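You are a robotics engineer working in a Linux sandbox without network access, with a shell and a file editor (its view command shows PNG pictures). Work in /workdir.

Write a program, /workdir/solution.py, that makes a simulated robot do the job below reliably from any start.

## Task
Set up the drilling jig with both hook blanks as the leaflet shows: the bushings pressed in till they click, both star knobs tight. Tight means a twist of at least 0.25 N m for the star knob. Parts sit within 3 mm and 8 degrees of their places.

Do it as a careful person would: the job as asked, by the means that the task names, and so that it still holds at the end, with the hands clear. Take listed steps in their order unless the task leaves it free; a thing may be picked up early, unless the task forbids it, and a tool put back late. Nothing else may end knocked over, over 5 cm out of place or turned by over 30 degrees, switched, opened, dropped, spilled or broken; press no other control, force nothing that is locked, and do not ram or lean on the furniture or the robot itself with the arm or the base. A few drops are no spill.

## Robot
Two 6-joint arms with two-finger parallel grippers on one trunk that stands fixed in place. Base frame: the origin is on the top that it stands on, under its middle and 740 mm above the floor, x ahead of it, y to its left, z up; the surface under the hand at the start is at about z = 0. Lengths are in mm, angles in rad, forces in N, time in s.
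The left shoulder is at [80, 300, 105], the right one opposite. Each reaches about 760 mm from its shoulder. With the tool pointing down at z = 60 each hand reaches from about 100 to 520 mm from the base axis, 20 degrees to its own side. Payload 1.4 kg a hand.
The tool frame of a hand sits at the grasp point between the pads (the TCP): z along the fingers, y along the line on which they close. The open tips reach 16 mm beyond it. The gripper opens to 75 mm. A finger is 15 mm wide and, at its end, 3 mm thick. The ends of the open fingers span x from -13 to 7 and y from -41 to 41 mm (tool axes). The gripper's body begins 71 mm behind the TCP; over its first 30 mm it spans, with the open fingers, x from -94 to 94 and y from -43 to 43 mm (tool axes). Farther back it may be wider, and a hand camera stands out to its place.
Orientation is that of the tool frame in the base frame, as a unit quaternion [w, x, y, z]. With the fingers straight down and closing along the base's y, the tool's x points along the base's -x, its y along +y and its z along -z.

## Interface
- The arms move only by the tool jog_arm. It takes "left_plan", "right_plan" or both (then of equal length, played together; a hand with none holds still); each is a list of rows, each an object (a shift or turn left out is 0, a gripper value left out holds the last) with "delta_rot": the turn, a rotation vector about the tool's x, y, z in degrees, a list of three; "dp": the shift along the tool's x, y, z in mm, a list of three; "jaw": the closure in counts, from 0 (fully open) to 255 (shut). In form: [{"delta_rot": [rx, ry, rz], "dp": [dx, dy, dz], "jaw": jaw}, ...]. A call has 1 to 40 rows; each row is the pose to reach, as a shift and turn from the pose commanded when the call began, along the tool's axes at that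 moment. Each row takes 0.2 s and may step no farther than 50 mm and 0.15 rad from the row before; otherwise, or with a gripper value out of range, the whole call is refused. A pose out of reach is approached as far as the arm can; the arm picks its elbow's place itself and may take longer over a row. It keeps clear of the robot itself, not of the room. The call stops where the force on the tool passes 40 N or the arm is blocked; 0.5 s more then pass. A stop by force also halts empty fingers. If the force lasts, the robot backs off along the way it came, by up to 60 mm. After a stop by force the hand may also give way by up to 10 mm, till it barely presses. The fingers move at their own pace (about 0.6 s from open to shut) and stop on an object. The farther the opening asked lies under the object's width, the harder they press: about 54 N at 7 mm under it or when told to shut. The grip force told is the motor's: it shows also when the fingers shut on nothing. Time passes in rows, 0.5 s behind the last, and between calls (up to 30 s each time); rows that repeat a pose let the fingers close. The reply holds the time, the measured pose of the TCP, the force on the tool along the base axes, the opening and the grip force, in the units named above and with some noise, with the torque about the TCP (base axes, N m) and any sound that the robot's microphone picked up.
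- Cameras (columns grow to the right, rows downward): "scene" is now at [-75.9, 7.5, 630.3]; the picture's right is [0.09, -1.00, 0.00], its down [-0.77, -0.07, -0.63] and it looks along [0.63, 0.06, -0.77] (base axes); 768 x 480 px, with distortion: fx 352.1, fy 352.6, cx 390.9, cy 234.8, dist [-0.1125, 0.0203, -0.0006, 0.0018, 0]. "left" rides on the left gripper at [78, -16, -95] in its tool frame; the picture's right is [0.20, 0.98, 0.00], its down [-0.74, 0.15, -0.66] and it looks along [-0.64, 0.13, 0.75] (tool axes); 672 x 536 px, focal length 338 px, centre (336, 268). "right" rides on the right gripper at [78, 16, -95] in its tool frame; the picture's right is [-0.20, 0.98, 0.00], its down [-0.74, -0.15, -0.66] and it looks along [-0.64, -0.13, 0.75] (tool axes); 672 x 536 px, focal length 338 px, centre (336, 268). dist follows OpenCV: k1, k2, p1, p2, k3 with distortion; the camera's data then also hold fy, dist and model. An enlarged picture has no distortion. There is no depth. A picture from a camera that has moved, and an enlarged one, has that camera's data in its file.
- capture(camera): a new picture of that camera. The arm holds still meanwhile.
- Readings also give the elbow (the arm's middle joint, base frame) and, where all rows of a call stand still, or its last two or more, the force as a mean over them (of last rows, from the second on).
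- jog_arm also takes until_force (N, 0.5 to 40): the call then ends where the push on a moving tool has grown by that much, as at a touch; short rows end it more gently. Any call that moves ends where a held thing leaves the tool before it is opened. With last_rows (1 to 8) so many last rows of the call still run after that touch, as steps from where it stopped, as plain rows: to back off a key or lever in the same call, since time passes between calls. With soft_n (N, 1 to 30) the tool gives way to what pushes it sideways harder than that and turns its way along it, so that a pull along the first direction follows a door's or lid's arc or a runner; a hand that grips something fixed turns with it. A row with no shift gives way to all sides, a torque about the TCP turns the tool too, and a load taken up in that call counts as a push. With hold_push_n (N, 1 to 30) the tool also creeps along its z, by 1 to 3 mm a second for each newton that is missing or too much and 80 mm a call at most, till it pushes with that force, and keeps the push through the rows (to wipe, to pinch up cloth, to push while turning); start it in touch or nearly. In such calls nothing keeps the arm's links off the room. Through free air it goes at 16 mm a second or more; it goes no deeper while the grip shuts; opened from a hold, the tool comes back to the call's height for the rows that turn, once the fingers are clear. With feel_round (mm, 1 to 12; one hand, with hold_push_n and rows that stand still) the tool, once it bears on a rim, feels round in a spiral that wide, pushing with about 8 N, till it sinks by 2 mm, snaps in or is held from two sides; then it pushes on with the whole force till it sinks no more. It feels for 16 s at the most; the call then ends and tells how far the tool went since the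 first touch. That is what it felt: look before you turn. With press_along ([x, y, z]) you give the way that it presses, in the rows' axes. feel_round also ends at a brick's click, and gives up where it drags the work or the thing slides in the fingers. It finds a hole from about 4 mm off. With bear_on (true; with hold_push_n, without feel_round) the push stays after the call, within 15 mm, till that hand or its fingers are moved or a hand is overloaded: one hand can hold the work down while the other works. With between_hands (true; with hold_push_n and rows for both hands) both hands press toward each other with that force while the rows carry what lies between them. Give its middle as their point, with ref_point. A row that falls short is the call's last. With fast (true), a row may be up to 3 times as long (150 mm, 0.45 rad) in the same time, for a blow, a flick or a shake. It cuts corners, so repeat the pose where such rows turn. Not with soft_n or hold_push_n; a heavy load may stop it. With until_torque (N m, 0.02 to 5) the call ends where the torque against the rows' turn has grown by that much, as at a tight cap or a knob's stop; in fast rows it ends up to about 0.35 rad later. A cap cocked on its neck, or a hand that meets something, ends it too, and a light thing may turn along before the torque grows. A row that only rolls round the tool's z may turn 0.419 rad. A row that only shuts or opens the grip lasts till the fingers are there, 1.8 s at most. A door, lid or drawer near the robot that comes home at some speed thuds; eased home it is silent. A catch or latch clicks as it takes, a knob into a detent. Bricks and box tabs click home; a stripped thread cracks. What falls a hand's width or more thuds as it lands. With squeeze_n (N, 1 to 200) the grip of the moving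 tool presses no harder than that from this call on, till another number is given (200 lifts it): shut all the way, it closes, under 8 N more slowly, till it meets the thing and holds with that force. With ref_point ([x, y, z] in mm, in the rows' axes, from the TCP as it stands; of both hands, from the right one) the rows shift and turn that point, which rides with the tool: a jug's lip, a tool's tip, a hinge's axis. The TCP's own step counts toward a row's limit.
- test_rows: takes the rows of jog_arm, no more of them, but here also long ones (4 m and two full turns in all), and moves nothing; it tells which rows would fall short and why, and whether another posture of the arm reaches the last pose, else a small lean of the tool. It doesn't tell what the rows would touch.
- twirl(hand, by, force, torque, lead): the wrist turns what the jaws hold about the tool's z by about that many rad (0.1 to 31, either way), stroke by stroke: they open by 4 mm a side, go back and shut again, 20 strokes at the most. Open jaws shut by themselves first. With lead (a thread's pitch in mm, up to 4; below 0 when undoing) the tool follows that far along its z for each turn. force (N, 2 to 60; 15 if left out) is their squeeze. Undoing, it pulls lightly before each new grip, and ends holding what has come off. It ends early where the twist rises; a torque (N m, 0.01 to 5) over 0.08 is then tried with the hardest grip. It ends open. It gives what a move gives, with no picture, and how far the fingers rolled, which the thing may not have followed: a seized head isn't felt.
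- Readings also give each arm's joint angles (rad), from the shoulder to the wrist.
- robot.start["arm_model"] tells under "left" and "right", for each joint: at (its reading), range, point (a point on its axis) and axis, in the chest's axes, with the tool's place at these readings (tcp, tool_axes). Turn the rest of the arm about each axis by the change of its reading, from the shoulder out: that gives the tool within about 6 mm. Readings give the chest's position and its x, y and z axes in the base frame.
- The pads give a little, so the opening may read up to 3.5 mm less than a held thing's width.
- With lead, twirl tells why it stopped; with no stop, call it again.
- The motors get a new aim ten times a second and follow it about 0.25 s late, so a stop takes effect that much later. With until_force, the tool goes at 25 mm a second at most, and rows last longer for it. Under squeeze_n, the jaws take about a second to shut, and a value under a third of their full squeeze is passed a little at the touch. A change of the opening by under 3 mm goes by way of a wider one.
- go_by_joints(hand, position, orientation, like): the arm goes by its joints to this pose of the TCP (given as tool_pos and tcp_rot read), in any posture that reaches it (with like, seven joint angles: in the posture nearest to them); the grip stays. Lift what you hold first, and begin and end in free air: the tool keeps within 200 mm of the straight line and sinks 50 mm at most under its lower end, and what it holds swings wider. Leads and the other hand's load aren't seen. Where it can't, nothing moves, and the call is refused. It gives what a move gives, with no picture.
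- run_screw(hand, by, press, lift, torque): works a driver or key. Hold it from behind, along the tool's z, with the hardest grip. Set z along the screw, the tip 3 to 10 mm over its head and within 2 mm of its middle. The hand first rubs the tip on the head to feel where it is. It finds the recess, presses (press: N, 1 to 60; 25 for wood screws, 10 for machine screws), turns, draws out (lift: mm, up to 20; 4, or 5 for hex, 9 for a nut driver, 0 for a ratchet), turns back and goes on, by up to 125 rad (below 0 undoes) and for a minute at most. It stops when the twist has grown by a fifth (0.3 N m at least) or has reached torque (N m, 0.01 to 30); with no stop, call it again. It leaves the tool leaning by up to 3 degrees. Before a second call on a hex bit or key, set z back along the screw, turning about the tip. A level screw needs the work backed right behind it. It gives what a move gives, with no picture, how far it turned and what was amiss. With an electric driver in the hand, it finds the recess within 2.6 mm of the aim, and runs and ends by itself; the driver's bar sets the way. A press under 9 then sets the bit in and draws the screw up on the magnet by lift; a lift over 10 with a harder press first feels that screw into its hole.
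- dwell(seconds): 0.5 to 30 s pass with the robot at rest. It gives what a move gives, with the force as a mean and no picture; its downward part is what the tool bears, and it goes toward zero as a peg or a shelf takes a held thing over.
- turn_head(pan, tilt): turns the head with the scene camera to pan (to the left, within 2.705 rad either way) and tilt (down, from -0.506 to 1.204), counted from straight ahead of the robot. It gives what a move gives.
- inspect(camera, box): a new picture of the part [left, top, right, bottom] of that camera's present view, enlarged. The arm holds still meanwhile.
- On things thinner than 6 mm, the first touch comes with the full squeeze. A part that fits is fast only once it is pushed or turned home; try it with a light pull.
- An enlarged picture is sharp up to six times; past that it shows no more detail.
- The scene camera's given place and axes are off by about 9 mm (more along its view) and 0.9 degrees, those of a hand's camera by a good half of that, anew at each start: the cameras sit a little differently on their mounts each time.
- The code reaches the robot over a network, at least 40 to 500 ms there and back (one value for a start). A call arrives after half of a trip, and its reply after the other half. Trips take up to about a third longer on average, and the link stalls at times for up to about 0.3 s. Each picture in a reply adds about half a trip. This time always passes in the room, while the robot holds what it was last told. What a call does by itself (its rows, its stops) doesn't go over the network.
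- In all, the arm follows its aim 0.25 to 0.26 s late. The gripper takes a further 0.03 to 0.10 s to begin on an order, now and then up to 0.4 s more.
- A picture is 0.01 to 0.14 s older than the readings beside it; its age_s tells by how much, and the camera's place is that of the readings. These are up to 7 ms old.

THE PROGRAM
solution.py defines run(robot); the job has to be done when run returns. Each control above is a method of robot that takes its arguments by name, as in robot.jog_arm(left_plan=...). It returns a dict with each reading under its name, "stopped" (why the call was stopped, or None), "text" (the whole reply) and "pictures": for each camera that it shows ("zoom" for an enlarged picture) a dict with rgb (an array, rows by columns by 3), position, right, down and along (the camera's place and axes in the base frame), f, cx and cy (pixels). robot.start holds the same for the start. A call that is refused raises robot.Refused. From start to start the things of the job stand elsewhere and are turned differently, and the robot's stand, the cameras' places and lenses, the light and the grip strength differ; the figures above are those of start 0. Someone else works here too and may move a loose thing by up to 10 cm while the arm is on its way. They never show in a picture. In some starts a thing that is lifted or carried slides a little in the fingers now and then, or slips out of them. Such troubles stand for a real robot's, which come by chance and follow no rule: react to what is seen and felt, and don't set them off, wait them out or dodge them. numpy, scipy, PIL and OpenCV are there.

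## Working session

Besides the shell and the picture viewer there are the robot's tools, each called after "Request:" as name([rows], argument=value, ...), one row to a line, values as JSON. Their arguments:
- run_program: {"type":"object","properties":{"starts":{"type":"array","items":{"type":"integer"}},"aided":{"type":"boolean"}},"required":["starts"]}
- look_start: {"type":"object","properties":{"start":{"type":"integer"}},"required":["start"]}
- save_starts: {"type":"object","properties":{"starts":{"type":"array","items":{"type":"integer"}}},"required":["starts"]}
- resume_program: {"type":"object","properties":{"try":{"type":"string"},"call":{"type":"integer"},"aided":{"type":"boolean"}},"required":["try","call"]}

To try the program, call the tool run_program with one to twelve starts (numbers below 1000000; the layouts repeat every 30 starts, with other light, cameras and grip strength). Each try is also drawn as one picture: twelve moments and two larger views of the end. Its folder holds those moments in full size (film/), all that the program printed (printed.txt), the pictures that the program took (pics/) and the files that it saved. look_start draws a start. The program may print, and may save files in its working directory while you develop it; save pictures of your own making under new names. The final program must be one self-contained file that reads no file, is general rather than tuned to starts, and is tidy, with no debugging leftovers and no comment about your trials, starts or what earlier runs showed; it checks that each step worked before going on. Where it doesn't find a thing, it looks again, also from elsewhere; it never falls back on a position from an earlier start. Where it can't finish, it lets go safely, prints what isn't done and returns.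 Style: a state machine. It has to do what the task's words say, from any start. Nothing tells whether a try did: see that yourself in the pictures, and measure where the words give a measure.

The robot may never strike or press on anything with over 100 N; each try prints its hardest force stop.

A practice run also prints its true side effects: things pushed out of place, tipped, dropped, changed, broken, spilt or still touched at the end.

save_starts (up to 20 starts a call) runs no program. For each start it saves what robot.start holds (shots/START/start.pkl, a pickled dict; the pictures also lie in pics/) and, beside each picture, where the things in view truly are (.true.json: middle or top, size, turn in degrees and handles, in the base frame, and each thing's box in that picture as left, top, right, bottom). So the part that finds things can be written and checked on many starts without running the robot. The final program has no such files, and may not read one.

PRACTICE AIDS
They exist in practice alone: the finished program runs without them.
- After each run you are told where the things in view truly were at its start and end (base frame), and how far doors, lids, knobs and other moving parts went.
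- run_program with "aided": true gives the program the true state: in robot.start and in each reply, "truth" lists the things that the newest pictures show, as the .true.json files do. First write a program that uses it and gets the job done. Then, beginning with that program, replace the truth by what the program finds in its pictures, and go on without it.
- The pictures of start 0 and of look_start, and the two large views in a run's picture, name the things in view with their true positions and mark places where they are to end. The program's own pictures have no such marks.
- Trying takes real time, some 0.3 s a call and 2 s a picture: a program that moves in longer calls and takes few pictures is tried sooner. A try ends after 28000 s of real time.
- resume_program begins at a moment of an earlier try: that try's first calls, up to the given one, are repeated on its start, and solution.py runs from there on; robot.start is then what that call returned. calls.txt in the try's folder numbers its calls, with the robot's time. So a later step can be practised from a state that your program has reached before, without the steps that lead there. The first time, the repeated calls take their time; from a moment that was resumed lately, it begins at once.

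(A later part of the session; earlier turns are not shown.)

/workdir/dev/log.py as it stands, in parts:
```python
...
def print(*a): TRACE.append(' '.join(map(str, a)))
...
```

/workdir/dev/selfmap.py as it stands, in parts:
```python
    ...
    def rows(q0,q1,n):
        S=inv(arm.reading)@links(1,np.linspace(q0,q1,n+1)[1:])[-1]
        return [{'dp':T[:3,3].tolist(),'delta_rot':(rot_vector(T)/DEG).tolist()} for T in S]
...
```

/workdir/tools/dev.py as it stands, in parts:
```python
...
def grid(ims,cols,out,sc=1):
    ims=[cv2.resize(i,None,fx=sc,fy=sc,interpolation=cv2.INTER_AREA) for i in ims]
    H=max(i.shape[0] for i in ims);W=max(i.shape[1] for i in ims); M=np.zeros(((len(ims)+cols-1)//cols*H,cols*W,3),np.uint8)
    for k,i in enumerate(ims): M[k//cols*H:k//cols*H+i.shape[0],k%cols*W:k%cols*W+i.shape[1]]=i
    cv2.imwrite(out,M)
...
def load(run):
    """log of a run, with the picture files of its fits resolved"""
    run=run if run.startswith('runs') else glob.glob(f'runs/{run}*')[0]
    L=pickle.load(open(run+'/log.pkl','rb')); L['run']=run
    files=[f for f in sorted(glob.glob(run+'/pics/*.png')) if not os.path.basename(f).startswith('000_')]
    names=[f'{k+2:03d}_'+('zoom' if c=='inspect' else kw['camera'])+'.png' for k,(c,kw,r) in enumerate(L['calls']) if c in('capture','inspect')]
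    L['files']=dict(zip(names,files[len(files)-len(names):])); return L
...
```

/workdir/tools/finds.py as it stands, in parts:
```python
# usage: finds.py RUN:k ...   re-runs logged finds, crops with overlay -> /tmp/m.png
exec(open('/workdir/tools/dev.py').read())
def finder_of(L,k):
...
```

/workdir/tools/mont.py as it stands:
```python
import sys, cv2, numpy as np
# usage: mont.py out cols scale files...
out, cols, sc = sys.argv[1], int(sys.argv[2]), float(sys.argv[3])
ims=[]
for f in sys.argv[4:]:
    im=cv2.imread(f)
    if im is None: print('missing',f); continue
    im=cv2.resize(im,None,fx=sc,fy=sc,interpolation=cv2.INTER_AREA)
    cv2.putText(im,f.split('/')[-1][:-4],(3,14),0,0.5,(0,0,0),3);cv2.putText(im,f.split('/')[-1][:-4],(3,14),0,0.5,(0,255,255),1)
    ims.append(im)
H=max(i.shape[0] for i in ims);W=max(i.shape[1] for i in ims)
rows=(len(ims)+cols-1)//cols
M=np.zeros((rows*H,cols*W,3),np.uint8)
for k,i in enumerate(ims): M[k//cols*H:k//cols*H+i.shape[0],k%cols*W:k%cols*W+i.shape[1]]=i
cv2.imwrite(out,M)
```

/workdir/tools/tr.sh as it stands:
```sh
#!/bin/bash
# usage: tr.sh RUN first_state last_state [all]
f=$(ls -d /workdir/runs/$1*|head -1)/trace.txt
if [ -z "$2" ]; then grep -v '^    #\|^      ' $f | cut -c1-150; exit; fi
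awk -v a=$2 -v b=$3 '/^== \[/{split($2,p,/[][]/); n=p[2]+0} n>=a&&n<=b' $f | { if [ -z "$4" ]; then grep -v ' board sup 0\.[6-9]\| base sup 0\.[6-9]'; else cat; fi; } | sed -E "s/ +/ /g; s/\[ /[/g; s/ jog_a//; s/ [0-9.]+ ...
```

```bash
cd /workdir; bash tools/tr.sh 018_start0 | grep -n 'RUN_DOWN\|TIGHTEN\| knob [lr]\|FINISH' | cut -c1-160; n=$(bash tools/tr.sh 018_start0 | grep -m1 TIGHTEN | sed 's/== \[//; s/\].*//'); bash tools/tr.sh 018_start0 $n $((n+4)) | cut -c1-170 | head -120
```

```text
116:== [52] call 249 t484 APPROACH left knob left lean 15 cost 1.3 final True
117:== [53] call 253 t493 GRASP left knob left lean 22 cost 1.6 final True
126:== [58] call 275 t530 RUN_DOWN left knob 
127: knob left knob 32.201324699295384 False counted 71.4615570438318 seen [ 9.57 98.04 72.07]
131:== [62] call 366 t705 APPROACH right knob right lean -22 cost 3.4 final True
132:== [63] call 369 t715 GRASP right knob right lean -23 cost 3.5 final True
141:== [68] call 391 t752 RUN_DOWN right knob 
142: knob right knob 32.070425005395805 False counted 71.47820117250156 seen [  9.2  -98.72  71.94]
144:== [70] call 494 t936 TIGHTEN  
145: knob right knob 7.330382858376184 True counted 70.48111421750367 seen [  8.12 -98.44  70.07]
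146:== [71] call 514 t974 TIGHTEN right knob 
147: knob left knob 5.6286868376817125 True counted 70.92999550743149 seen [ 8.95 98.5  70.45]
148:== [72] call 548 t1031 TIGHTEN left knob 
149: knob right knob 0.0 True counted 70.07086067106952 seen [  6.44 -98.01  70.75]
150:== [73] call 561 t1045 TIGHTEN right knob 
151:== [74] call 561 t1045 FINISH  
== [70] call 494 t936 TIGHTEN 
 #495 t941.9 r n22 tool [8.92 -98.75 119.48] F [2.1, 1.4, 0.1] Tz -0.02 w 54.7 0.0 
 #497 t944.1 r n5 tool [9.62 -98.49 89.35] F [0.7, -0.5, 1.4] Tz -0.02 w 54.7 0.1 
 #498 t945.8 r n1 tool [10.03 -98.3 87.55] F [0.1, -0.7, 0.0] Tz 0.08 w 37.4 53.7 
 #499 t950.9 r n22 {until_torque: 0.3} tool [9.74 -98.3 87.57] F [1.1, -0.3, 1.8] Tz 0.07 w 37.4 54.0 
 #500 t953.4 r n9 {until_torque: 0.3} tool [9.07 -98.3 86.57] F [-0.2, -1.0, 7.0] Tz 0.07 w 37.4 54.3 
 #501 t954.9 r n1 tool [9.16 -98.99 86.59] F [1.1, 0.4, 0.7] Tz -0.04 w 54.4 0.0 
 #502 t958.0 r n12 {fast: True} tool [9.92 -96.98 82.65] F [-0.3, -0.2, 0.1] Tz -0.03 w 54.4 0.1 
 #503 t959.5 r n4 {fast: True} tool [8.57 -98.04 85.61] F [2.2, 2.1, 0.8] Tz -0.04 w 54.4 0.2 
 #504 t961.1 r n1 tool [9.45 -98.13 85.82] F [-2.5, -3.7, 0.0] Tz -0.03 w 37.4 53.6 
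 #505 t966.6 r n23 {until_torque: 0.3} tool [9.98 -99.42 85.81] F [5.4, 5.1, 3.7] Tz 0.72 w 37.4 53.9 
 #506 t968.0 r n8 {until_torque: 0.3} tool [9.97 -98.98 85.56] F [-1.5, -0.8, -0.7] Tz -0.08 w 37.4 54.0 stopped in row 3 (right hand): the torque grew by the amount aske
 #507 t969.1 r n1 tool [10.16 -99.46 85.66] F [-0.9, -0.4, 0.0] Tz 0.09 w 37.4 54.2 
 #508 t970.1 r n1 tool [9.85 -100.15 85.54] F [4.4, 3.0, 4.1] Tz 0.32 w 37.4 53.9 
 #509 t971.1 r n1 tool [9.55 -100.14 85.55] F [2.6, 1.4, 3.4] Tz 0.46 w 37.4 53.9 
 #510 t972.0 r n1 tool [9.54 -100.33 85.53] F [3.5, 2.0, 3.0] Tz 0.64 w 37.4 53.9 
 #511 t973.1 r n1 tool [10.02 -98.79 85.27] F [1.5, 1.1, 1.5] Tz 0.01 w 54.4 0.1 
 #512 t974.4 r n3 tool [10.3 -98.94 119.5 ] F [-2.2, -2.3, -1.2] Tz 0.02 w 54.4 0.0 
 fit607 515 star knob 1 sup 0.26 n170 [-0.66 0.25 -1.13] [0.01 -0.03 13.18]
 fit608 515 star knob 1 sup 0.47 n161 [-1.61 -0.31 -0.41] [0.1 -0.04 -2.62]
 fit609 515 star knob 1 sup 0.13 n157 [0.01 -0.46 -1.61] [0.02 0. -11.95]
 knob right knob 7.330382858376184 True counted 70.48111421750367 seen [8.12 -98.44 70.07]
== [71] call 514 t974 TIGHTEN right knob 
 #515 t979.5 r n16 tool [165.92 -346.48 374.99] F [1.1, -0.2, 2.3] Tz 0.04 w 74.9 0.1 
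 #516 t984.2 l n20 tool [9.08 98.79 121.4 ] F [-2.5, 1.3, -1.6] Tz 0.0 w 54.0 0.2 
 #518 t986.4 l n5 tool [10.43 98.71 87.34] F [-0.5, -1.1, 0.9] Tz 0.04 w 54.0 0.1 
 #519 t988.1 l n1 tool [8.94 98.03 86.56] F [-1.9, 1.1, -0.2] Tz -0.03 w 37.4 53.7 
 #520 t996.5 l n22 {until_torque: 0.3} tool [11.32 98.55 86.33] F [2.0, 1.9, 0.6] Tz 0.21 w 37.4 53.9 
 #521 t999.4 l n9 {until_torque: 0.3} tool [11.64 97.6 86.02] F [3.2, -1.6, -0.4] Tz 0.27 w 37.4 54.0 
 #522 t1000.5 l n1 tool [10.62 97.59 85.8 ] F [2.6, -1.3, 0.1] Tz 0.03 w 54.7 0.0 
 #523 t1003.6 l n12 {fast: True} tool [8.56 98.78 84.89] F [2.6, -2.4, 0.8] Tz -0.03 w 54.7 0.0 
 #524 t1005.1 l n4 {fast: True} tool [9.6 98.12 85.79] F [1.4, -1.2, 0.9] Tz -0.01 w 54.7 0.1 
 #525 t1006.7 l n1 tool [9.29 98.51 86.08] F [2.9, -1.9, 0.5] Tz -0.07 w 37.4 54.0 
 #526 t1008.2 l n23 {until_torque: 0.3} tool [9.14 98.46 86.08] F [0.9, -1.0, 2.0] Tz -0.06 w 37.4 54.5 stopped in row 4 (left hand): the torque grew by the amount asked
 #527 t1009.1 l n1 tool [9.24 98.76 85.98] F [-3.3, 1.0, 0.1] Tz 0.12 w 37.4 54.0 
 #528 t1010.1 l n1 tool [9.96 98.87 86.31] F [-4.4, 0.9, -0.5] Tz 0.23 w 37.4 53.5 
 #529 t1011.0 l n1 tool [9.4 97.91 86.62] F [-4.6, 1.0, 0.4] Tz 0.25 w 37.4 54.0 
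 #530 t1011.9 l n1 tool [9.31 97.83 86.71] F [-3.4, 0.1, 1.2] Tz 0.19 w 37.4 53.7 
 #531 t1012.8 l n1 tool [9.25 97.87 86.63] F [-2.7, 1.3, -0.2] Tz 0.24 w 37.4 54.0 
 #532 t1013.7 l n1 tool [9.38 97.9 86.85] F [-1.1, 0.5, 0.9] Tz 0.26 w 37.4 53.7 
 #533 t1014.6 l n1 tool [9.31 97.93 86.76] F [-4.2, 0.7, -0.4] Tz 0.25 w 37.4 53.8 
 #534 t1015.6 l n1 tool [9.34 98.36 86.67] F [-3.0, 0.1, 0.2] Tz 0.24 w 37.4 53.6 
 #535 t1016.5 l n1 tool [9.19 98.1 86.58] F [-2.8, 0.9, 0.0] Tz 0.26 w 37.4 54.2 
 #536 t1017.4 l n1 tool [9.12 98.14 86.49] F [-3.6, 1.3, 0.3] Tz 0.25 w 37.4 54.0 
 #537 t1018.5 l n1 tool [9.94 98.25 86.49] F [-1.7, 0.7, -1.1] Tz 0.03 w 54.7 0.0 
 #538 t1019.8 l n3 {fast: True} tool [9.34 99.87 85.18] F [1.7, -1.9, 0.6] Tz -0.05 w 54.7 0.1 
 #539 t1021.4 l n1 tool [8.84 99.17 85.06] F [0.0, 0.3, 1.5] Tz 0.01 w 37.4 53.9 
 #540 t1024.8 l n22 {until_torque: 0.3} tool [10.77 100.25 85.87] F [1.9, -1.3, 0.4] Tz -0.06 w 37.4 53.6 stopped in row 10 (left hand): the torque grew by the amount ask
 #541 t1025.7 l n1 tool [10.78 100.45 85.58] F [-3.2, 1.2, -0.3] Tz 0.15 w 37.4 53.7 
 #542 t1026.6 l n1 tool [10.8 100.16 85.37] F [-3.9, 2.0, 0.0] Tz 0.28 w 37.4 54.9 
 #543 t1027.5 l n1 tool [10.74 99.98 85.48] F [-3.3, 1.5, -0.5] Tz 0.29 w 37.4 53.8 
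 #544 t1028.5 l n1 tool [11.05 99.78 85.59] F [-1.8, 2.4, 0.0] Tz 0.63 w 37.4 54.1 
 #545 t1029.6 l n1 tool [10.83 100.8 85.4 ] F [2.1, -1.0, 1.0] Tz 0.04 w 54.4 0.0 
 #546 t1030.9 l n3 tool [11.27 99.4 119.76] F [-0.6, 1.0, -0.4] Tz 0.03 w 54.4 0.2 
 fit613 549 star knob 0 sup 0.61 n184 [-1.05 0.21 -0.48] [-0.01 0.01 -21.33]
 fit614 549 star knob 0 sup 0.19 n150 [0.57 -0.46 0.82] [0.01 0.04 9.22]
 fit615 549 star knob 0 sup 0.60 n171 [-0.95 0.26 -0.62] [-0.04 -0.04 2.47]
 knob left knob 5.6286868376817125 True counted 70.92999550743149 seen [8.95 98.5 70.45]
== [72] call 548 t1031 TIGHTEN left knob 
 #549 t1033.8 l n5 tool [3.22 -98.62 122.01] F [-2.9, 3.3, -1.2] Tz -0.03 w 54.4 0.1 
 #551 t1036.1 l n5 tool [7.79 -99.09 86.7 ] F [-3.2, 4.3, -1.2] Tz -0.04 w 54.4 0.0 
 #552 t1037.7 l n1 tool [6.89 -98.1 86.92] F [1.8, -1.9, 3.1] Tz -0.05 w 37.4 53.5 
 #553 t1038.8 l n22 {until_torque: 0.3} tool [6.97 -97.65 87.03] F [2.8, -2.2, 3.8] Tz -0.21 w 37.1 52.9 stopped in row 2 (left hand): the torque grew by the amount asked
 #554 t1039.7 l n1 tool [7.08 -97.64 87.04] F [0.3, -0.9, 0.7] Tz 0.04 w 37.1 53.1 
 #555 t1040.6 l n1 tool [7.07 -97.93 86.93] F [-2.9, 3.2, 0.3] Tz 0.27 w 37.1 53.0 
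 #556 t1041.5 l n1 tool [6.86 -97.71 87.13] F [-3.4, 3.8, -0.3] Tz 0.39 w 37.1 53.9 
 #557 t1042.4 l n1 tool [6.77 -97.49 86.44] F [-3.5, 3.9, 0.0] Tz 0.68 w 37.1 53.3 
 #558 t1043.5 l n1 tool [5.64 -97.54 85.83] F [2.7, -4.1, 1.1] Tz 0.02 w 54.4 0.1 
 #559 t1044.8 l n3 tool [5.77 -98.17 119.39] F [-1.3, 0.8, -1.7] Tz 0.02 w 54.4 0.0 
 fit619 562 star knob 1 sup 0.59 n164 [-0.76 -0.16 0.47] [-0.04 -0.13 1.37]
 fit620 562 star knob 1 sup 0.62 n165 [-0.8 -0.35 0.68] [0.02 -0.08 -22.46]
 fit621 562 star knob 1 sup 0.14 n144 [-0.38 -0.12 -2.5 ] [0.02 -0.03 2.69]
 knob right knob 0.0 True counted 70.07086067106952 seen [6.44 -98.01 70.75]
== [73] call 561 t1045 TIGHTEN right knob 
== [74] call 561 t1045 FINISH 
 #562 t1050.4 l n19 tool [165.76 252.08 382.5 ] F [2.1, -0.5, 1.7] Tz 0.06 w 74.9 0.1 
The jig is set up.
left errors [13.13 0.13 1.47] [0.04 -1.36 -0.49 1.08 0.34 0.08 0.52 1.07] mount [76.08 -15.82 -86.43]
right errors [26.87 -2.35 -2.34] [-0.64 -0.77 0.83 0.14 -0.26 1.97 -0.21 -0.49] mount [81.3 18.89 -104. ]
```

View /workdir/runs/018_start0/film.png

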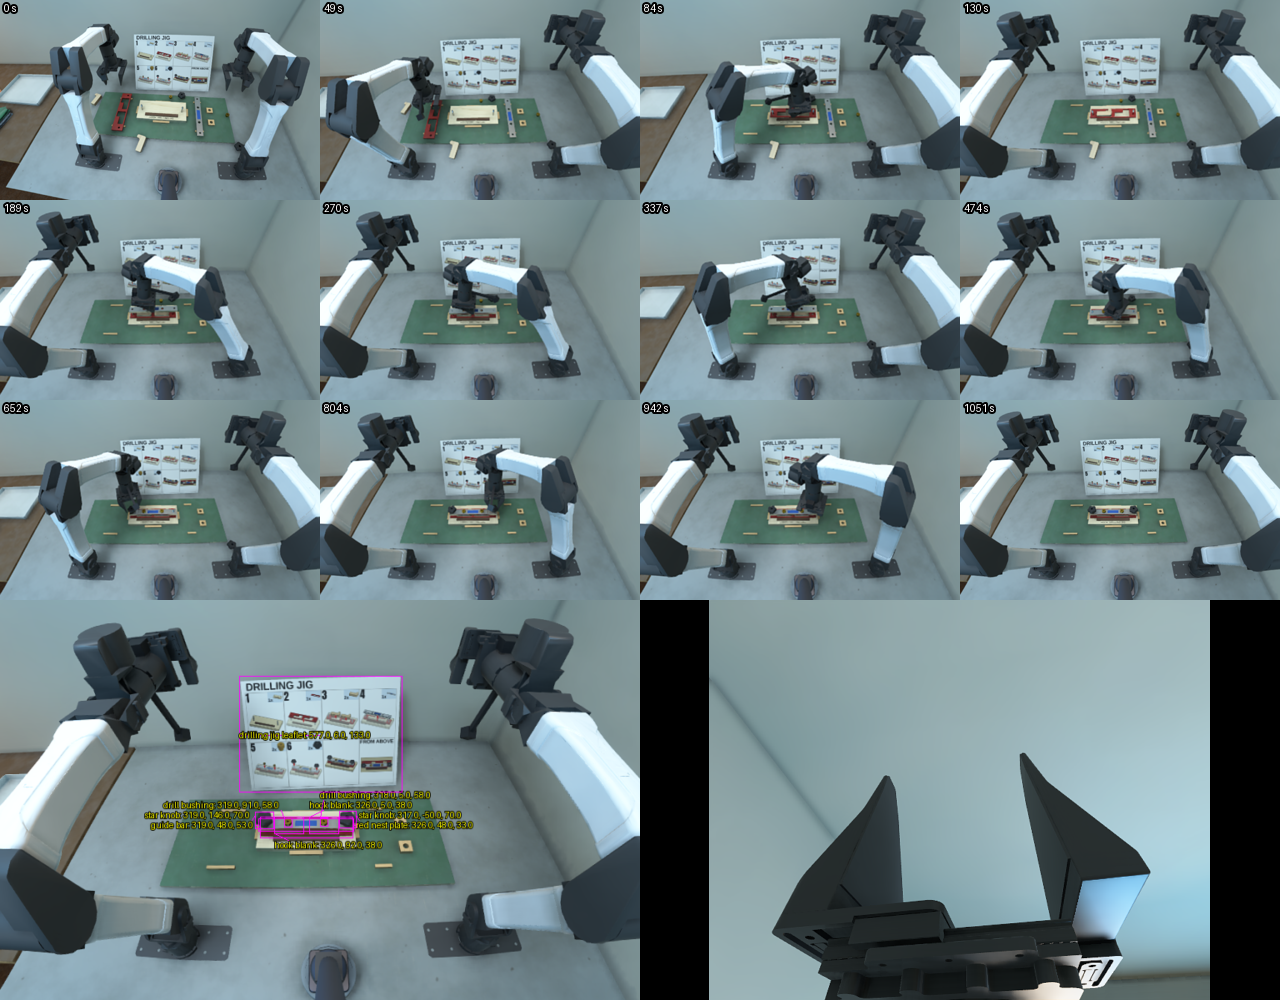

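```bash
cd /workdir; grep -h -B3 -A2 'left the tool' runs/018_start*/trace.txt | grep '#\|==' | sed -E "s/ +/ /g; s/; the commanded pose.*//" | cut -c1-260; grep -h 'heard' runs/018_start*/trace.txt | sed 's/.*heard/heard/' | sort | uniq -c
```

```text
== [5] call 27 t54 CARRY nest plate 
 #28 t57.3 jog_a l n16 tool [ 30.6 79.73 147.41] F [3.4, -3.3, 0.5] Tz -0.03 w 0.0 32.9 stopped in row 10 (left hand): the held thing left the tool
== [6] call 28 t57 RECOVER nest plate 
 #29 t58.2 jog_a l n1 tool [ 31.68 78.62 148.58] F [-1.4, -0.8, 0.2] Tz -0.02 w 30.0 0.0 
 #148 t267.8 jog_a r n2 tool [ 1.97 -181.52 51.39] F [0.2, 0.0, -3.1] Tz 0.0 w 27.5 54.0 
== [34] call 149 t268 CARRY guide bar 
 #150 t270.6 jog_a r n16 tool [ 18.58 -137.6 131.17] F [2.0, 0.4, 2.1] Tz 0.05 w 0.0 31.4 stopped in row 8 (right hand): the held thing left the tool
== [35] call 150 t271 RECOVER guide bar 
 #151 t271.7 jog_a r n1 tool [ 18.99 -137.7 131.08] F [-1.8, -0.2, -0.2] Tz 0.03 w 30.0 0.2 
 #474 t931.3 jog_a r n1 tool [ 9.54 -98.12 85.67] F [-1.8, -0.7, -1.8] Tz 0.02 w 54.3 0.0 
 #475 t933.4 jog_a r n7 {'fast': True} tool [ 9.74 -97.63 85.37] F [2.1, 1.8, 1.3] Tz -0.01 w 54.3 0.1 
 #476 t934.6 jog_a r n1 tool [ 9.41 -97.5 85.29] F [3.7, 3.9, 3.7] Tz -0.13 w 37.2 55.7 
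 #477 t939.7 jog_a r n23 {'until_torque': 0.3} tool [ 34.04 -100.38 83.95] F [-2.6, -1.1, -1.5] Tz 0.0 w 0.0 30.4 stopped in row 22 (right hand): the held thing left the tool
 #478 t940.6 jog_a r n1 tool [ 33.65 -100.55 84.01] F [-2.0, -0.6, -0.1] Tz 0.04 w 0.0 29.9 
 #479 t941.5 jog_a r n1 tool [ 33.8 -101.02 83.1 ] F [4.4, 1.1, 1.9] Tz 0.03 w 0.0 29.7 
 #522 t1008.8 jog_a l n1 tool [11.96 98.7 87.12] F [-3.5, 1.5, -2.1] Tz 0.03 w 54.3 0.1 
 #523 t1009.9 jog_a l n2 {'fast': True} tool [ 8.96 99.75 84.63] F [2.6, -0.6, 0.5] Tz -0.03 w 54.3 0.0 
 #524 t1011.7 jog_a l n1 tool [10.36 98.73 84.45] F [2.7, -1.2, 1.5] Tz -0.04 w 37.8 55.9 
 #525 t1016.3 jog_a l n23 {'until_torque': 0.3} tool [26.05 77.79 84.13] F [-3.7, 3.2, -2.3] Tz -0.03 w 0.0 40.8 stopped in row 20 (left hand): the held thing left the tool
 #526 t1017.2 jog_a l n1 tool [24.98 78.7 83.91] F [3.1, -1.8, 1.2] Tz 0.02 w 0.0 41.4 
 #527 t1018.2 jog_a l n1 tool [24.6 78.22 83.49] F [3.8, -2.9, 0.9] Tz 0.02 w 0.0 41.5 
 #120 t211.2 jog_a r n2 tool [ 0.07 -181.36 52.27] F [0.3, 0.2, -2.5] Tz 0.01 w 27.5 54.4 
== [28] call 121 t211 CARRY guide bar 
 #122 t213.7 jog_a r n16 tool [ 29.47 -123.15 105.41] F [2.0, 0.8, -0.6] Tz 0.01 w 0.0 31.9 stopped in row 7 (right hand): the held thing left the tool
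== [29] call 122 t214 RECOVER guide bar 
 #123 t214.8 jog_a r n1 tool [ 29.47 -123.34 105.31] F [0.7, 0.7, 0.1] Tz 0.01 w 30.1 0.0 
== [17] call 79 t142 CARRY right blank 
 #80 t145.3 jog_a l n14 tool [ 13.91 71.18 123.3 ] F [3.3, -1.9, 1.2] Tz 0.0 w 0.0 45.7 stopped in row 12 (left hand): the held thing left the tool
== [18] call 80 t145 RECOVER right blank 
 #81 t146.3 jog_a l n1 tool [ 13.61 70.96 123.3 ] F [2.5, -1.2, 0.0] Tz -0.03 w 30.0 0.0 
== [23] call 94 t171 CARRY right blank 
 #95 t174.0 jog_a l n12 tool [ 4.43 107.94 137.38] F [3.0, -0.5, 1.5] Tz -0.04 w 0.0 45.8 stopped in row 8 (left hand): the held thing left the tool
== [24] call 95 t174 RECOVER right blank 
 #96 t175.1 jog_a l n1 tool [ 3.85 109.83 136.9 ] F [-0.1, -0.6, -0.1] Tz 0.0 w 30.0 0.1 
 #402 t739.6 jog_a r n1 tool [ 7.95 -98.88 87.17] F [-2.5, -2.4, -1.0] Tz 0.04 w 54.3 0.1 
 #403 t741.7 jog_a r n7 {'fast': True} tool [ 8.74 -97.45 83.47] F [1.3, 2.1, -0.1] Tz -0.02 w 54.3 0.0 
 #404 t743.3 jog_a r n1 tool [ 8.85 -97.05 83.49] F [-0.2, -0.9, -0.5] Tz -0.03 w 37.2 58.6 
 #405 t747.7 jog_a r n23 {'until_torque': 0.3} tool [ 27.07 -81.31 85.55] F [0.1, -0.1, -0.8] Tz -0.01 w 0.0 45.4 stopped in row 17 (right hand): the held thing left the tool
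 #406 t748.5 jog_a r n1 tool [ 27.12 -82.05 85.38] F [5.1, 4.2, 1.2] Tz 0.04 w 0.0 45.4 
 #407 t749.4 jog_a r n1 tool [ 27.53 -82.8 86.41] F [-3.1, -2.6, -1.3] Tz 0.05 w 0.0 44.8 
== [34] call 150 t263 CARRY left bushing 
 #151 t265.9 jog_a r n19 tool [-59.86 -26.97 108.94] F [1.8, 2.5, 0.0] Tz 0.02 w 0.0 41.9 stopped in row 11 (right hand): the held thing left the tool
== [35] call 151 t266 RECOVER left bushing 
 #152 t266.9 jog_a r n1 tool [-59.86 -26.98 108.54] F [1.2, 2.8, 0.2] Tz -0.01 w 30.0 0.1 
 #585 t1025.8 jog_a l n12 {'fast': True} tool [11.37 99.19 85.16] F [-3.1, 1.8, -1.0] Tz 0.0 w 54.4 0.1 
 #586 t1027.3 jog_a l n4 {'fast': True} tool [12.46 98.24 85.63] F [2.8, -1.9, 1.8] Tz -0.02 w 54.4 0.0 
 #587 t1028.8 jog_a l n1 tool [12.23 97.76 85.87] F [4.0, -2.1, 0.8] Tz -0.03 w 37.4 55.6 
 #588 t1033.2 jog_a l n23 {'until_torque': 0.3} tool [25.82 77.75 85.12] F [-2.1, 2.2, -1.3] Tz 0.0 w 0.0 40.3 stopped in row 20 (left hand): the held thing left the tool
 #589 t1033.9 jog_a l n1 tool [25.38 78.06 85.63] F [1.8, -1.8, 1.5] Tz 0.04 w 0.0 40.2 
 #590 t1034.7 jog_a l n1 tool [25.03 78.03 85.25] F [-3.5, 1.7, -2.2] Tz 0.04 w 0.0 40.3 
      2 heard: pop
     14 heard: snap
      1 heard: thud | stopped in row 12 (left hand): the held thing left the tool; the commanded pose is now the measured one
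```

```bash
cd /workdir; bash tools/tr.sh 018_start13 4 9 | cut -c1-200 | head -50; ls runs/018_start13/pics | head -30 | tr '\n' ' '; ls runs/018_start13/film
```

```text
== [4] call 21 t49 GRASP nest plate left lean 8 cost 1.4 final True
 #22 t50.2 l n2 tool [-6.59 200.94 53.95] F [0.1, -0.2, 1.1] Tz -0.01 w 65.1 0.1 
 fit200 024 nest plate 0 sup 0.81 n337 [0.13 -0.09 0.03] [-0.19 -0.12 -0.09]
 #24 t51.7 l n3 {until_force: 14} tool [-4.72 200.75 37.04] F [-0.2, -0.1, 1.9] Tz 0.0 w 65.1 0.0 
 #25 t53.2 l n1 tool [-3.62 201.16 36.16] F [-1.4, 0.3, 0.2] Tz 0.0 w 51.0 58.2 
 #26 t54.2 l n2 tool [-2.97 200.75 51.05] F [-0.7, 0.7, -1.8] Tz -0.02 w 51.0 57.8 
 fit201 028 nest plate 0 sup 0.87 n312 [-1. 1.03 -0.06] [0.65 0.11 -0.28]
 fit202 028 nest plate 0 sup 0.87 n313 [-0.01 0.01 0. ] [0.03 0. -0.01]
== [5] call 27 t54 CARRY nest plate 
 #28 t57.3 l n16 tool [30.6 79.73 147.41] F [3.4, -3.3, 0.5] Tz -0.03 w 0.0 32.9 stopped in row 10 (left hand): the held thing left the tool
carry: the left arm was stopped: stopped in row 10 (left hand): the held thing left the tool
== [6] call 28 t57 RECOVER nest plate 
 #29 t58.2 l n1 tool [31.68 78.62 148.58] F [-1.4, -0.8, 0.2] Tz -0.02 w 30.0 0.0 
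== [7] call 29 t58 SURVEY nest plate 
 #30 t61.3 l n12 tool [167.86 302.36 369.34] F [2.3, -0.3, 2.8] Tz -0.01 w 74.7 0.1 
 find15 032 nest plate
 find16 033 nest plate
 find17 034 nest plate
 find18 032 hook blank 0.6s | 0.97 [-153.5 242.3 9.3] t0 y-104 | 0.95 [106.4 356.5 16.1] t17 y-35
 find19 033 hook blank 1.1s | 0.94 [-153.5 242.3 9.3] t0 y-104 | 0.35 [-77.3 -174.1 38.3] t93 y-174 | 0.23 [-51.8 4.4 45.5] t90 y-86
 find20 034 hook blank 0.7s | 0.33 [-77.6 -174. 38.5] t93 y-174 | 0.23 [-52.6 8. 43. ] t99 y90
 find21 032 guide bar
 find22 033 guide bar 0.3s | 0.88 [0.4 -180.2 23.9] t0 y0
 find23 034 guide bar 0.3s | 0.86 [0.5 -180.3 23.9] t0 y0
 find24 032 drill bushing 0.3s | 0.87 [121.4 43.6 20.1] t0 y-0
 find25 033 drill bushing 0.7s | 0.89 [121.4 43.4 20. ] t0 y-0 | 0.88 [161.6 -327.3 9. ] t0 y1
 find26 034 drill bushing 0.3s | 0.87 [161.9 -327.3 8.9] t0 y3
 find27 032 star knob 1.4s | 0.17 [-144.3 232.2 36.7] t105 y-76
 find28 033 star knob 6.0s | 0.90 [-95.5 -45.9 23.4] t0 y17 | 0.24 [-151.9 233.1 32.8] t68 y46
 find29 034 star knob 2.8s | 0.92 [-119.7 -327.5 23.5] t0 y-6 | 0.89 [-95.4 -45.9 23.4] t0 y17
== [8] call 33 t61 CHOOSE nest plate 
== [9] call 33 t61 SEARCH nest plate 
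 #34 t81.4 r n13 tool [-89.38 -401.68 189.78] F [1.4, 0.6, 1.3] Tz -0.03 w 75.0 0.1 
 find30 036 nest plate
 #36 t86.5 r n20 tool [-92.23 -403.6 189.03] F [-0.3, 1.5, -1.9] Tz 0.02 w 75.0 0.1 
 find31 038 nest plate
 #38 t91.8 r n22 tool [-83.08 -246.74 185.03] F [0.8, 0.1, 1.3] Tz 0.01 w 75.0 0.0 
 #39 t93.8 r n7 tool [-91.72 -184.54 189.52] F [-1.4, -0.4, -1.0] Tz -0.04 w 75.0 0.0 
 find32 041 nest plate
 #41 t99.2 r n20 tool [-88.23 -185.88 189.83] F [-1.3, -0.1, -2.2] Tz 0.03 w 75.0 0.1 
 find33 043 nest plate
 #43 t103.0 r n14 tool [153.37 -297.67 393.2 ] F [0.8, 0.5, 1.6] Tz 0.04 w 75.0 0.2 
 #44 t106.5 l n13 tool [-88.13 196.37 190.67] F [-1.4, 0.4, -2.1] Tz -0.04 w 74.7 0.0 
 find34 046 nest plate
 #46 t111.9 l n20 tool [-91.59 196.6 189.82] F [1.2, -1.0, 1.7] Tz 0.01 w 74.7 0.0 
 find35 048 nest plate 0.7s | 0.21 [68.3 134.6 28.5] t0 y-41
 #48 t118.2 l n22 tool [-78.2 354.39 187.33] F [-1.4, -1.2, -1.9] Tz -0.04 w 74.7 0.1 
 #49 t120.1 l n7 tool [-92.37 414.85 189.12] F [-0.2, -1.2, -2.6] Tz 0.0 w 74.7 0.1 
 fit439 051 board sup 1.00 n22 [-0.53 1.46 0.09] [0.2 0.08 -0.12]
 find36 051 nest plate
000_left.json 000_left.png 000_right.json 000_right.png 000_scene.json 000_scene.png 005_zoom.json 005_zoom.png 008_left.json 008_left.png 009_left.json 009_left.png 011_left.json 011_left.png 015_right.json 015_right.png 016_right.json 016_right.png 019_right.json 019_right.png 021_zoom.json 021_zoom.png 022_zoom.json 022_zoom.png 023_zoom.json 023_zoom.png 026_left.json 026_left.png 028_zoom.json 028_zoom.png 00_0s.png
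01_19s.png
02_54s.png
03_81s.png
04_99s.png
05_125s.png
06_151s.png
07_189s.png
08_229s.png
09_256s.png
10_310s.png
11_352s.png
```

```bash
cd /workdir; ls runs/018_start13/pics/*.png | sed -n 15,22p; python tools/mont.py /tmp/m.png 2 0.85 runs/018_start13/pics/033_zoom.png runs/018_start13/pics/048_left.png; bash tools/tr.sh 018_start14 | tail -60 | cut -c1-130
```

```text
runs/018_start13/pics/028_zoom.png
runs/018_start13/pics/033_zoom.png
runs/018_start13/pics/038_zoom.png
runs/018_start13/pics/039_zoom.png
runs/018_start13/pics/040_zoom.png
runs/018_start13/pics/043_right.png
runs/018_start13/pics/046_right.png
runs/018_start13/pics/050_right.png
missing runs/018_start13/pics/048_left.png
== [61] call 256 t448 CHOOSE left knob 
== [62] call 256 t448 RUN_DOWN left knob 
 knob left knob 32.20132469929538 False counted 71.40037112658729 seen [10.33 98.45 73.13]
== [63] call 336 t606 RUN_DOWN left knob 
 knob left knob 8.63937979737193 False counted 71.41515493521149 seen [11.3  98.54 70.27]
== [64] call 357 t650 CHOOSE left knob 
== [65] call 357 t650 SEARCH right knob 
== [66] call 361 t661 CHOOSE right knob 
== [67] call 361 t661 APPROACH right knob right lean -38 cost 19.3 final False
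approach: the star knob is not where it was seen
== [68] call 364 t668 RECOVER right knob 
== [69] call 366 t675 SURVEY right knob 
== [70] call 370 t680 CHOOSE right knob 
== [71] call 370 t680 SEARCH right knob 
== [72] call 372 t686 CHOOSE right knob 
== [73] call 372 t686 EXAMINE right knob 
examine: the star knob is not where it was seen
== [74] call 375 t692 RECOVER right knob 
== [75] call 376 t697 SURVEY right knob 
== [76] call 380 t701 CHOOSE right knob 
== [77] call 380 t701 SEARCH right knob 
== [78] call 387 t723 CHOOSE right knob 
== [79] call 387 t723 EXAMINE right knob 
examine: the star knob is not where it was seen
== [80] call 390 t729 RECOVER right knob 
== [81] call 391 t731 SURVEY right knob 
== [82] call 395 t736 CHOOSE right knob 
== [83] call 395 t736 SEARCH right knob 
== [84] call 402 t758 CHOOSE right knob 
== [85] call 402 t758 EXAMINE right knob 
examine: the star knob is not where it was seen
== [86] call 405 t763 RECOVER right knob 
== [87] call 406 t765 SURVEY right knob 
== [88] call 410 t770 CHOOSE right knob 
== [89] call 410 t770 SEARCH right knob 
== [90] call 417 t792 CHOOSE right knob 
== [91] call 417 t792 EXAMINE right knob 
examine: the right arm fell short
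== [92] call 418 t798 RECOVER right knob 
== [93] call 419 t799 SURVEY right knob 
== [94] call 423 t805 CHOOSE right knob 
== [95] call 423 t805 EXAMINE right knob 
examine: the star knob is not where it was seen
== [96] call 426 t814 RECOVER right knob 
== [97] call 427 t818 SURVEY right knob 
== [98] call 431 t823 CHOOSE right knob 
== [99] call 431 t823 SEARCH right knob 
== [100] call 445 t869 CHOOSE right knob 
== [101] call 445 t869 EXAMINE right knob 
examine: the star knob is not where it was seen
== [102] call 449 t881 RECOVER right knob 
== [103] call 450 t883 SURVEY right knob 
== [104] call 454 t886 CHOOSE right knob 
== [105] call 454 t886 SEARCH right knob 
No star knob is to be seen.
== [106] call 495 t987 GIVE_UP right knob 
== [107] call 495 t987 FINISH right knob 
Not done: the left knob is not tight; the right knob is not in place.
left errors [-9.65 -5.35 -0.17] [ 0.24 -0.5  -1.24  0.29 -0.11  1.93 -1.25 -1.52] mount [  81.97  -15.37 -103.1 ]
right errors [ -2.29 -10.9   -1.66] [-0.29 -0.04  0.45  0.04 -0.56  2.07 -1.46  2.22] mount [ 84.09  18.53 -94.6 ][ WARN:0@0.021] global loadsave.cpp:275 findDecoder imread_('runs/018_start13/pics/048_left.png'): can't open/read file: check file path/integrity
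```

View /tmp/m.png

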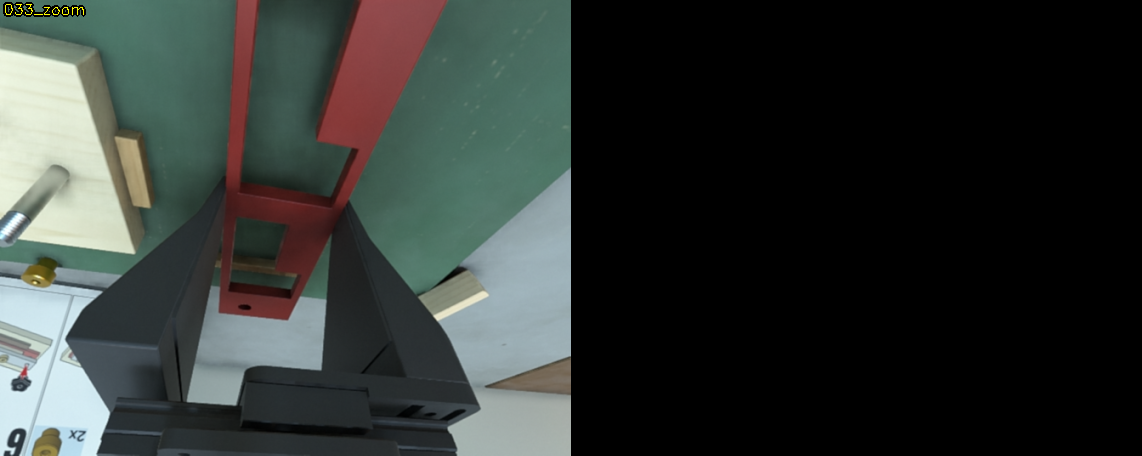

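```bash
cd /workdir; cat > tools/pics.py <<'E'
# usage: pics.py RUN cols scale n n n   (numbers as in the trace) -> /tmp/m.png
exec(open('/workdir/tools/dev.py').read())
L=load(sys.argv[1]); ims=[]
for n in sys.argv[4:]:
    k=[k for k in L['files'] if int(k.split('_')[0])==int(n)][0]; im=cv2.imread(L['files'][k]); cv2.putText(im,k,(5,20),0,.6,(0,0,255),2); ims.append(im)
grid(ims,int(sys.argv[2]),'/tmp/m.png',float(sys.argv[3]))
E
python tools/pics.py 018_start13 2 0.9 33 48; cp /tmp/m.png /tmp/m1.png; bash tools/tr.sh 018_start14 65 79 | cut -c1-200 | grep -v '^ #'
```

```text
== [65] call 357 t650 SEARCH right knob 
 find40 360 star knob 1.7s | 0.40 [-142.7 -241.6 19.6] t91 y90
 find41 362 star knob 2.7s | 0.46 [-141.3 -265.9 12.9] t0 y28 | 0.27 [-283.4 -259.7 20. ] t100 y7
== [66] call 361 t661 CHOOSE right knob 
== [67] call 361 t661 APPROACH right knob right lean -38 cost 19.3 final False
 find42 364 star knob 1.7s | 0.17 [-139.8 -263.7 23.9] t19 y32
 find43 365 star knob 2.5s | 0.27 [-139.3 -265.5 28.8] t131 y20
 fit621 365 star knob 1 sup 0.23 n155 [0.41 1.42 -2.16] [4.47 -1.71 4.9 ]
approach: the star knob is not where it was seen
== [68] call 364 t668 RECOVER right knob 
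== [69] call 366 t675 SURVEY right knob 
 find44 369 star knob
 find45 370 star knob
 find46 371 star knob
== [70] call 370 t680 CHOOSE right knob 
== [71] call 370 t680 SEARCH right knob 
 find47 373 star knob 1.8s | 0.45 [-141.6 -238.6 29.8] t93 y91
== [72] call 372 t686 CHOOSE right knob 
== [73] call 372 t686 EXAMINE right knob 
 find48 375 star knob 1.7s | 0.38 [-144.1 -266.8 17.7] t17 y42
 find49 376 star knob 1.9s | 0.29 [-141. -268. 26.8] t130 y20
 fit702 376 star knob 1 sup 0.35 n79 [-0.5 0.79 -1.76] [-3.03 3.51 -1.44]
examine: the star knob is not where it was seen
== [74] call 375 t692 RECOVER right knob 
== [75] call 376 t697 SURVEY right knob 
 find50 379 star knob
 find51 380 star knob
 find52 381 star knob
== [76] call 380 t701 CHOOSE right knob 
== [77] call 380 t701 SEARCH right knob 
 find53 383 star knob
 find54 385 star knob 2.7s | 0.47 [-130.2 -262.5 33.4] t120 y25 | 0.32 [-293.7 -263.3 18.2] t78 y-19
 find55 388 star knob 1.7s | 0.75 [-260. 65.9 65.2] t16 y0
== [78] call 387 t723 CHOOSE right knob 
== [79] call 387 t723 EXAMINE right knob 
 find56 390 star knob
 find57 391 star knob
 fit779 391 star knob 1 sup 0.21 n57 [-1.08 1.93 2.31] [-0.41 -4.32 0.52]
examine: the star knob is not where it was seen
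```

View /tmp/m1.png

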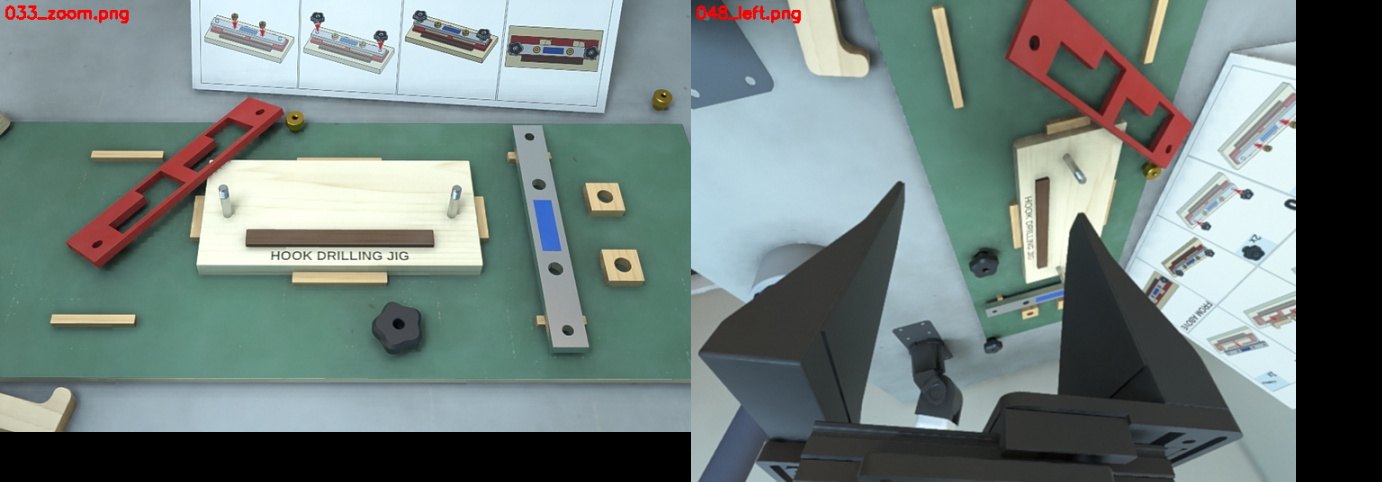

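```bash
cd /workdir; grep -n -B9 -A5 '#477 t939' runs/018_start14/trace.txt runs/018_start4/trace.txt runs/018_start2/trace.txt | sed -E "s/ +/ /g; s/; the commanded pose.*//; s/^runs.018_//" | cut -c1-200; cat > /tmp/t.py <<'E'
exec(open('/workdir/tools/dev.py').read())
L=load('018_start4')
for n in range(470,479):
    c,kw,r=L['calls'][n-1]; rows=kw.get('right_plan') or kw.get('left_plan')
    if rows: print(n,np.array(r['right_joint angles']),np.array(r['right_tool_pos']),[np.r_[x['dp'],x['delta_rot']].round(1).tolist() for x in (rows[0],rows[len(rows)//2],rows[-1])])
E
python /tmp/t.py
```

```text
470 [ 0.   -0.35  0.    1.89  0.02  1.58 -0.01] [ 473.3 -300.   377.8] [[-5.5, -9.7, -6.8, 5.2, 0.3, 4.0], [-86.4, -73.5, -109.0, 47.9, -22.3, 37.8], [-180.4, -52.6, -260.7, 62.2, -76.2, 55.4]]Traceback (most recent call last):
  File "/tmp/t.py", line 4, in <module>
    c,kw,r=L['calls'][n-1]; rows=kw.get('right_plan') or kw.get('left_plan')
           ~~~~~~~~~~^^^^^
IndexError: list index out of range
```

```bash
cd /workdir; grep -l '#477 t939' runs/018_start*/trace.txt; f=$(grep -l '#405 t747' runs/018_start*/trace.txt); echo $f; grep -B12 -A12 '#405 t747' $f | sed -E "s/ +/ /g; s/; the commanded pose.*//; s/^runs.018_//" | cut -c1-170; cat > /tmp/t.py <<'E'
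exec(open('/workdir/tools/dev.py').read())
L=load('018_start8')
for n in range(397,407):
    c,kw,r=L['calls'][n-1]; rows=kw.get('right_plan') or kw.get('left_plan')
    if rows: print(n,np.array(r['right_joint angles']),np.array(r['right_tool_pos']),[np.r_[x['dp'],x['delta_rot']].round(1).tolist() for x in (rows[0],rows[len(rows)//2],rows[-1])])
E
python /tmp/t.py
```

```text
runs/018_start16/trace.txt
runs/018_start8/trace.txt
 #393 t731.7 jog_a r n1 tool [ 9.32 -100.21 87.1 ] F [2.3, 2.8, 3.6] Tz 0.27 w 37.2 59.0 
 #394 t732.5 jog_a r n1 tool [ 9.21 -100.17 87.01] F [-1.9, -2.2, 0.2] Tz 0.31 w 37.2 59.2 
 #395 t733.4 jog_a r n1 tool [ 9.19 -100.15 87.05] F [-2.2, -2.2, -1.0] Tz 0.36 w 37.2 58.8 
 #396 t734.2 jog_a r n1 tool [ 9.14 -100.16 86.95] F [-2.9, -3.0, -0.2] Tz 0.39 w 37.2 58.7 
 #397 t735.1 jog_a r n1 tool [ 9.12 -100.22 86.97] F [-3.0, -2.2, 0.0] Tz 0.4 w 37.2 58.3 
 #398 t735.9 jog_a r n1 tool [ 9.09 -99.69 87.1 ] F [3.2, 1.3, 3.9] Tz 0.43 w 37.2 58.7 
 #399 t736.7 jog_a r n1 tool [ 9.15 -99.67 87.22] F [1.8, -0.4, 2.5] Tz 0.58 w 37.2 58.6 
 #400 t737.7 jog_a r n1 tool [ 9.4 -99.77 87.13] F [1.9, -0.6, 0.9] Tz 0.5 w 37.2 58.9 
 #401 t738.6 jog_a r n1 tool [ 9.35 -99.85 87.35] F [1.7, 0.8, 2.3] Tz 0.52 w 37.2 58.9 
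 #402 t739.6 jog_a r n1 tool [ 7.95 -98.88 87.17] F [-2.5, -2.4, -1.0] Tz 0.04 w 54.3 0.1 
 #403 t741.7 jog_a r n7 {'fast': True} tool [ 8.74 -97.45 83.47] F [1.3, 2.1, -0.1] Tz -0.02 w 54.3 0.0 
 #404 t743.3 jog_a r n1 tool [ 8.85 -97.05 83.49] F [-0.2, -0.9, -0.5] Tz -0.03 w 37.2 58.6 
 #405 t747.7 jog_a r n23 {'until_torque': 0.3} tool [ 27.07 -81.31 85.55] F [0.1, -0.1, -0.8] Tz -0.01 w 0.0 45.4 stopped in row 17 (right hand): the held thing left the 
 #406 t748.5 jog_a r n1 tool [ 27.12 -82.05 85.38] F [5.1, 4.2, 1.2] Tz 0.04 w 0.0 45.4 
 #407 t749.4 jog_a r n1 tool [ 27.53 -82.8 86.41] F [-3.1, -2.6, -1.3] Tz 0.05 w 0.0 44.8 
 #408 t750.2 jog_a r n1 tool [ 28.07 -83.37 86.14] F [1.0, 2.1, 1.2] Tz 0.03 w 0.0 45.3 
 #409 t751.0 jog_a r n1 tool [ 28.38 -83.72 85.98] F [-2.5, -1.9, -1.2] Tz 0.05 w 0.0 45.4 
 #410 t751.9 jog_a r n1 tool [ 28.9 -83.98 85.32] F [5.1, 4.3, 2.5] Tz 0.03 w 0.0 45.8 
 #411 t752.7 jog_a r n1 tool [ 29.23 -84.83 85.85] F [0.5, 1.5, -0.8] Tz -0.03 w 0.0 45.1 
 #412 t753.5 jog_a r n1 tool [ 29.65 -85.09 85.4 ] F [3.7, 3.3, 2.0] Tz 0.06 w 0.0 45.4 
 #413 t754.4 jog_a r n1 tool [ 29.98 -84.93 84.66] F [3.9, 3.6, 2.7] Tz 0.05 w 0.0 45.0 
 #414 t755.2 jog_a r n1 tool [ 30.18 -85.75 85.08] F [-2.5, -0.8, -1.3] Tz -0.01 w 0.0 45.6 
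 #415 t756.0 jog_a r n1 tool [ 30.68 -86.5 84.92] F [-2.9, -2.4, -1.9] Tz 0.03 w 0.0 45.1 
 #416 t757.3 jog_a r n1 tool [ 28.88 -87.79 84.49] F [1.4, 2.4, 0.6] Tz 0.03 w 54.3 0.1 
 #417 t759.9 jog_a r n10 {'fast': True} tool [ 8.16 -99.12 85.05] F [1.7, 3.0, -0.2] Tz -0.04 w 54.3 0.0 
397 [ 0.72  0.7   0.    1.03  1.44  1.58 -0.34] [366.4 -55.6  87.6] [[-0.1, 0.1, 0.0, -0.0, 0.0, 1.7], [-0.1, 0.1, 0.0, -0.0, 0.0, 1.7], [-0.1, 0.1, 0.0, -0.0, 0.0, 1.7]]
398 [ 0.71  0.7   0.    1.03  1.44  1.58 -0.32] [366.4 -55.   87.7] [[-0.1, 0.1, 0.0, -0.0, -0.0, 1.7], [-0.1, 0.1, 0.0, -0.0, -0.0, 1.7], [-0.1, 0.1, 0.0, -0.0, -0.0, 1.7]]
399 [ 0.71  0.71  0.    1.02  1.45  1.58 -0.29] [366.5 -54.9  87.8] [[-0.1, 0.1, 0.0, -0.0, 0.0, 1.7], [-0.1, 0.1, 0.0, -0.0, 0.0, 1.7], [-0.1, 0.1, 0.0, -0.0, 0.0, 1.7]]
400 [ 0.71  0.71  0.    1.01  1.45  1.58 -0.27] [366.8 -54.9  87.7] [[-0.1, 0.1, 0.0, -0.0, 0.0, 1.7], [-0.1, 0.1, 0.0, -0.0, 0.0, 1.7], [-0.1, 0.1, 0.0, -0.0, 0.0, 1.7]]
401 [ 0.7   0.72  0.    1.01  1.46  1.58 -0.24] [366.8 -54.9  87.9] [[-0.0, 0.1, 0.0, -0.0, 0.0, 1.7], [-0.0, 0.1, 0.0, -0.0, 0.0, 1.7], [-0.0, 0.1, 0.0, -0.0, 0.0, 1.7]]
402 [ 0.7   0.72  0.    1.    1.46  1.58 -0.19] [365.5 -53.8  87.7] [[-0.0, -0.0, -0.0, 0.0, 0.0, -0.0], [-0.0, -0.0, -0.0, 0.0, 0.0, -0.0], [-0.0, -0.0, -0.0, 0.0, 0.0, -0.0]]
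403 [ 0.79  0.45  0.    1.43  1.28  1.59 -1.71] [366.9 -57.6  83.7] [[-1.8, 0.3, 1.5, 0.5, -0.7, -2.9], [0.5, -1.0, 1.3, 1.0, -0.6, -47.9], [1.7, -3.6, 2.0, 1.4, -0.4, -92.9]]
404 [ 0.79  0.45  0.    1.43  1.27  1.58 -1.71] [367.  -57.2  83.7] [[-0.0, -0.0, 0.0, -0.0, -0.0, -0.0], [-0.0, -0.0, 0.0, -0.0, -0.0, -0.0], [-0.0, -0.0, 0.0, -0.0, -0.0, -0.0]]
405 [0.68 0.71 0.   1.   1.35 1.57 0.04] [384.9 -35.4  85.2] [[0.3, 0.1, -2.1, 0.1, -0.0, -0.9], [-3.4, -3.1, -2.3, -0.4, 0.1, 81.6], [-1.5, -6.4, -0.2, -1.2, 0.7, 164.1]]
406 [0.68 0.71 0.   1.01 1.34 1.58 0.06] [385.  -36.1  85. ] [[-0.1, -0.7, 0.0, 0.2, -0.0, 1.7], [-0.1, -0.7, 0.0, 0.2, -0.0, 1.7], [-0.1, -0.7, 0.0, 0.2, -0.0, 1.7]]
```

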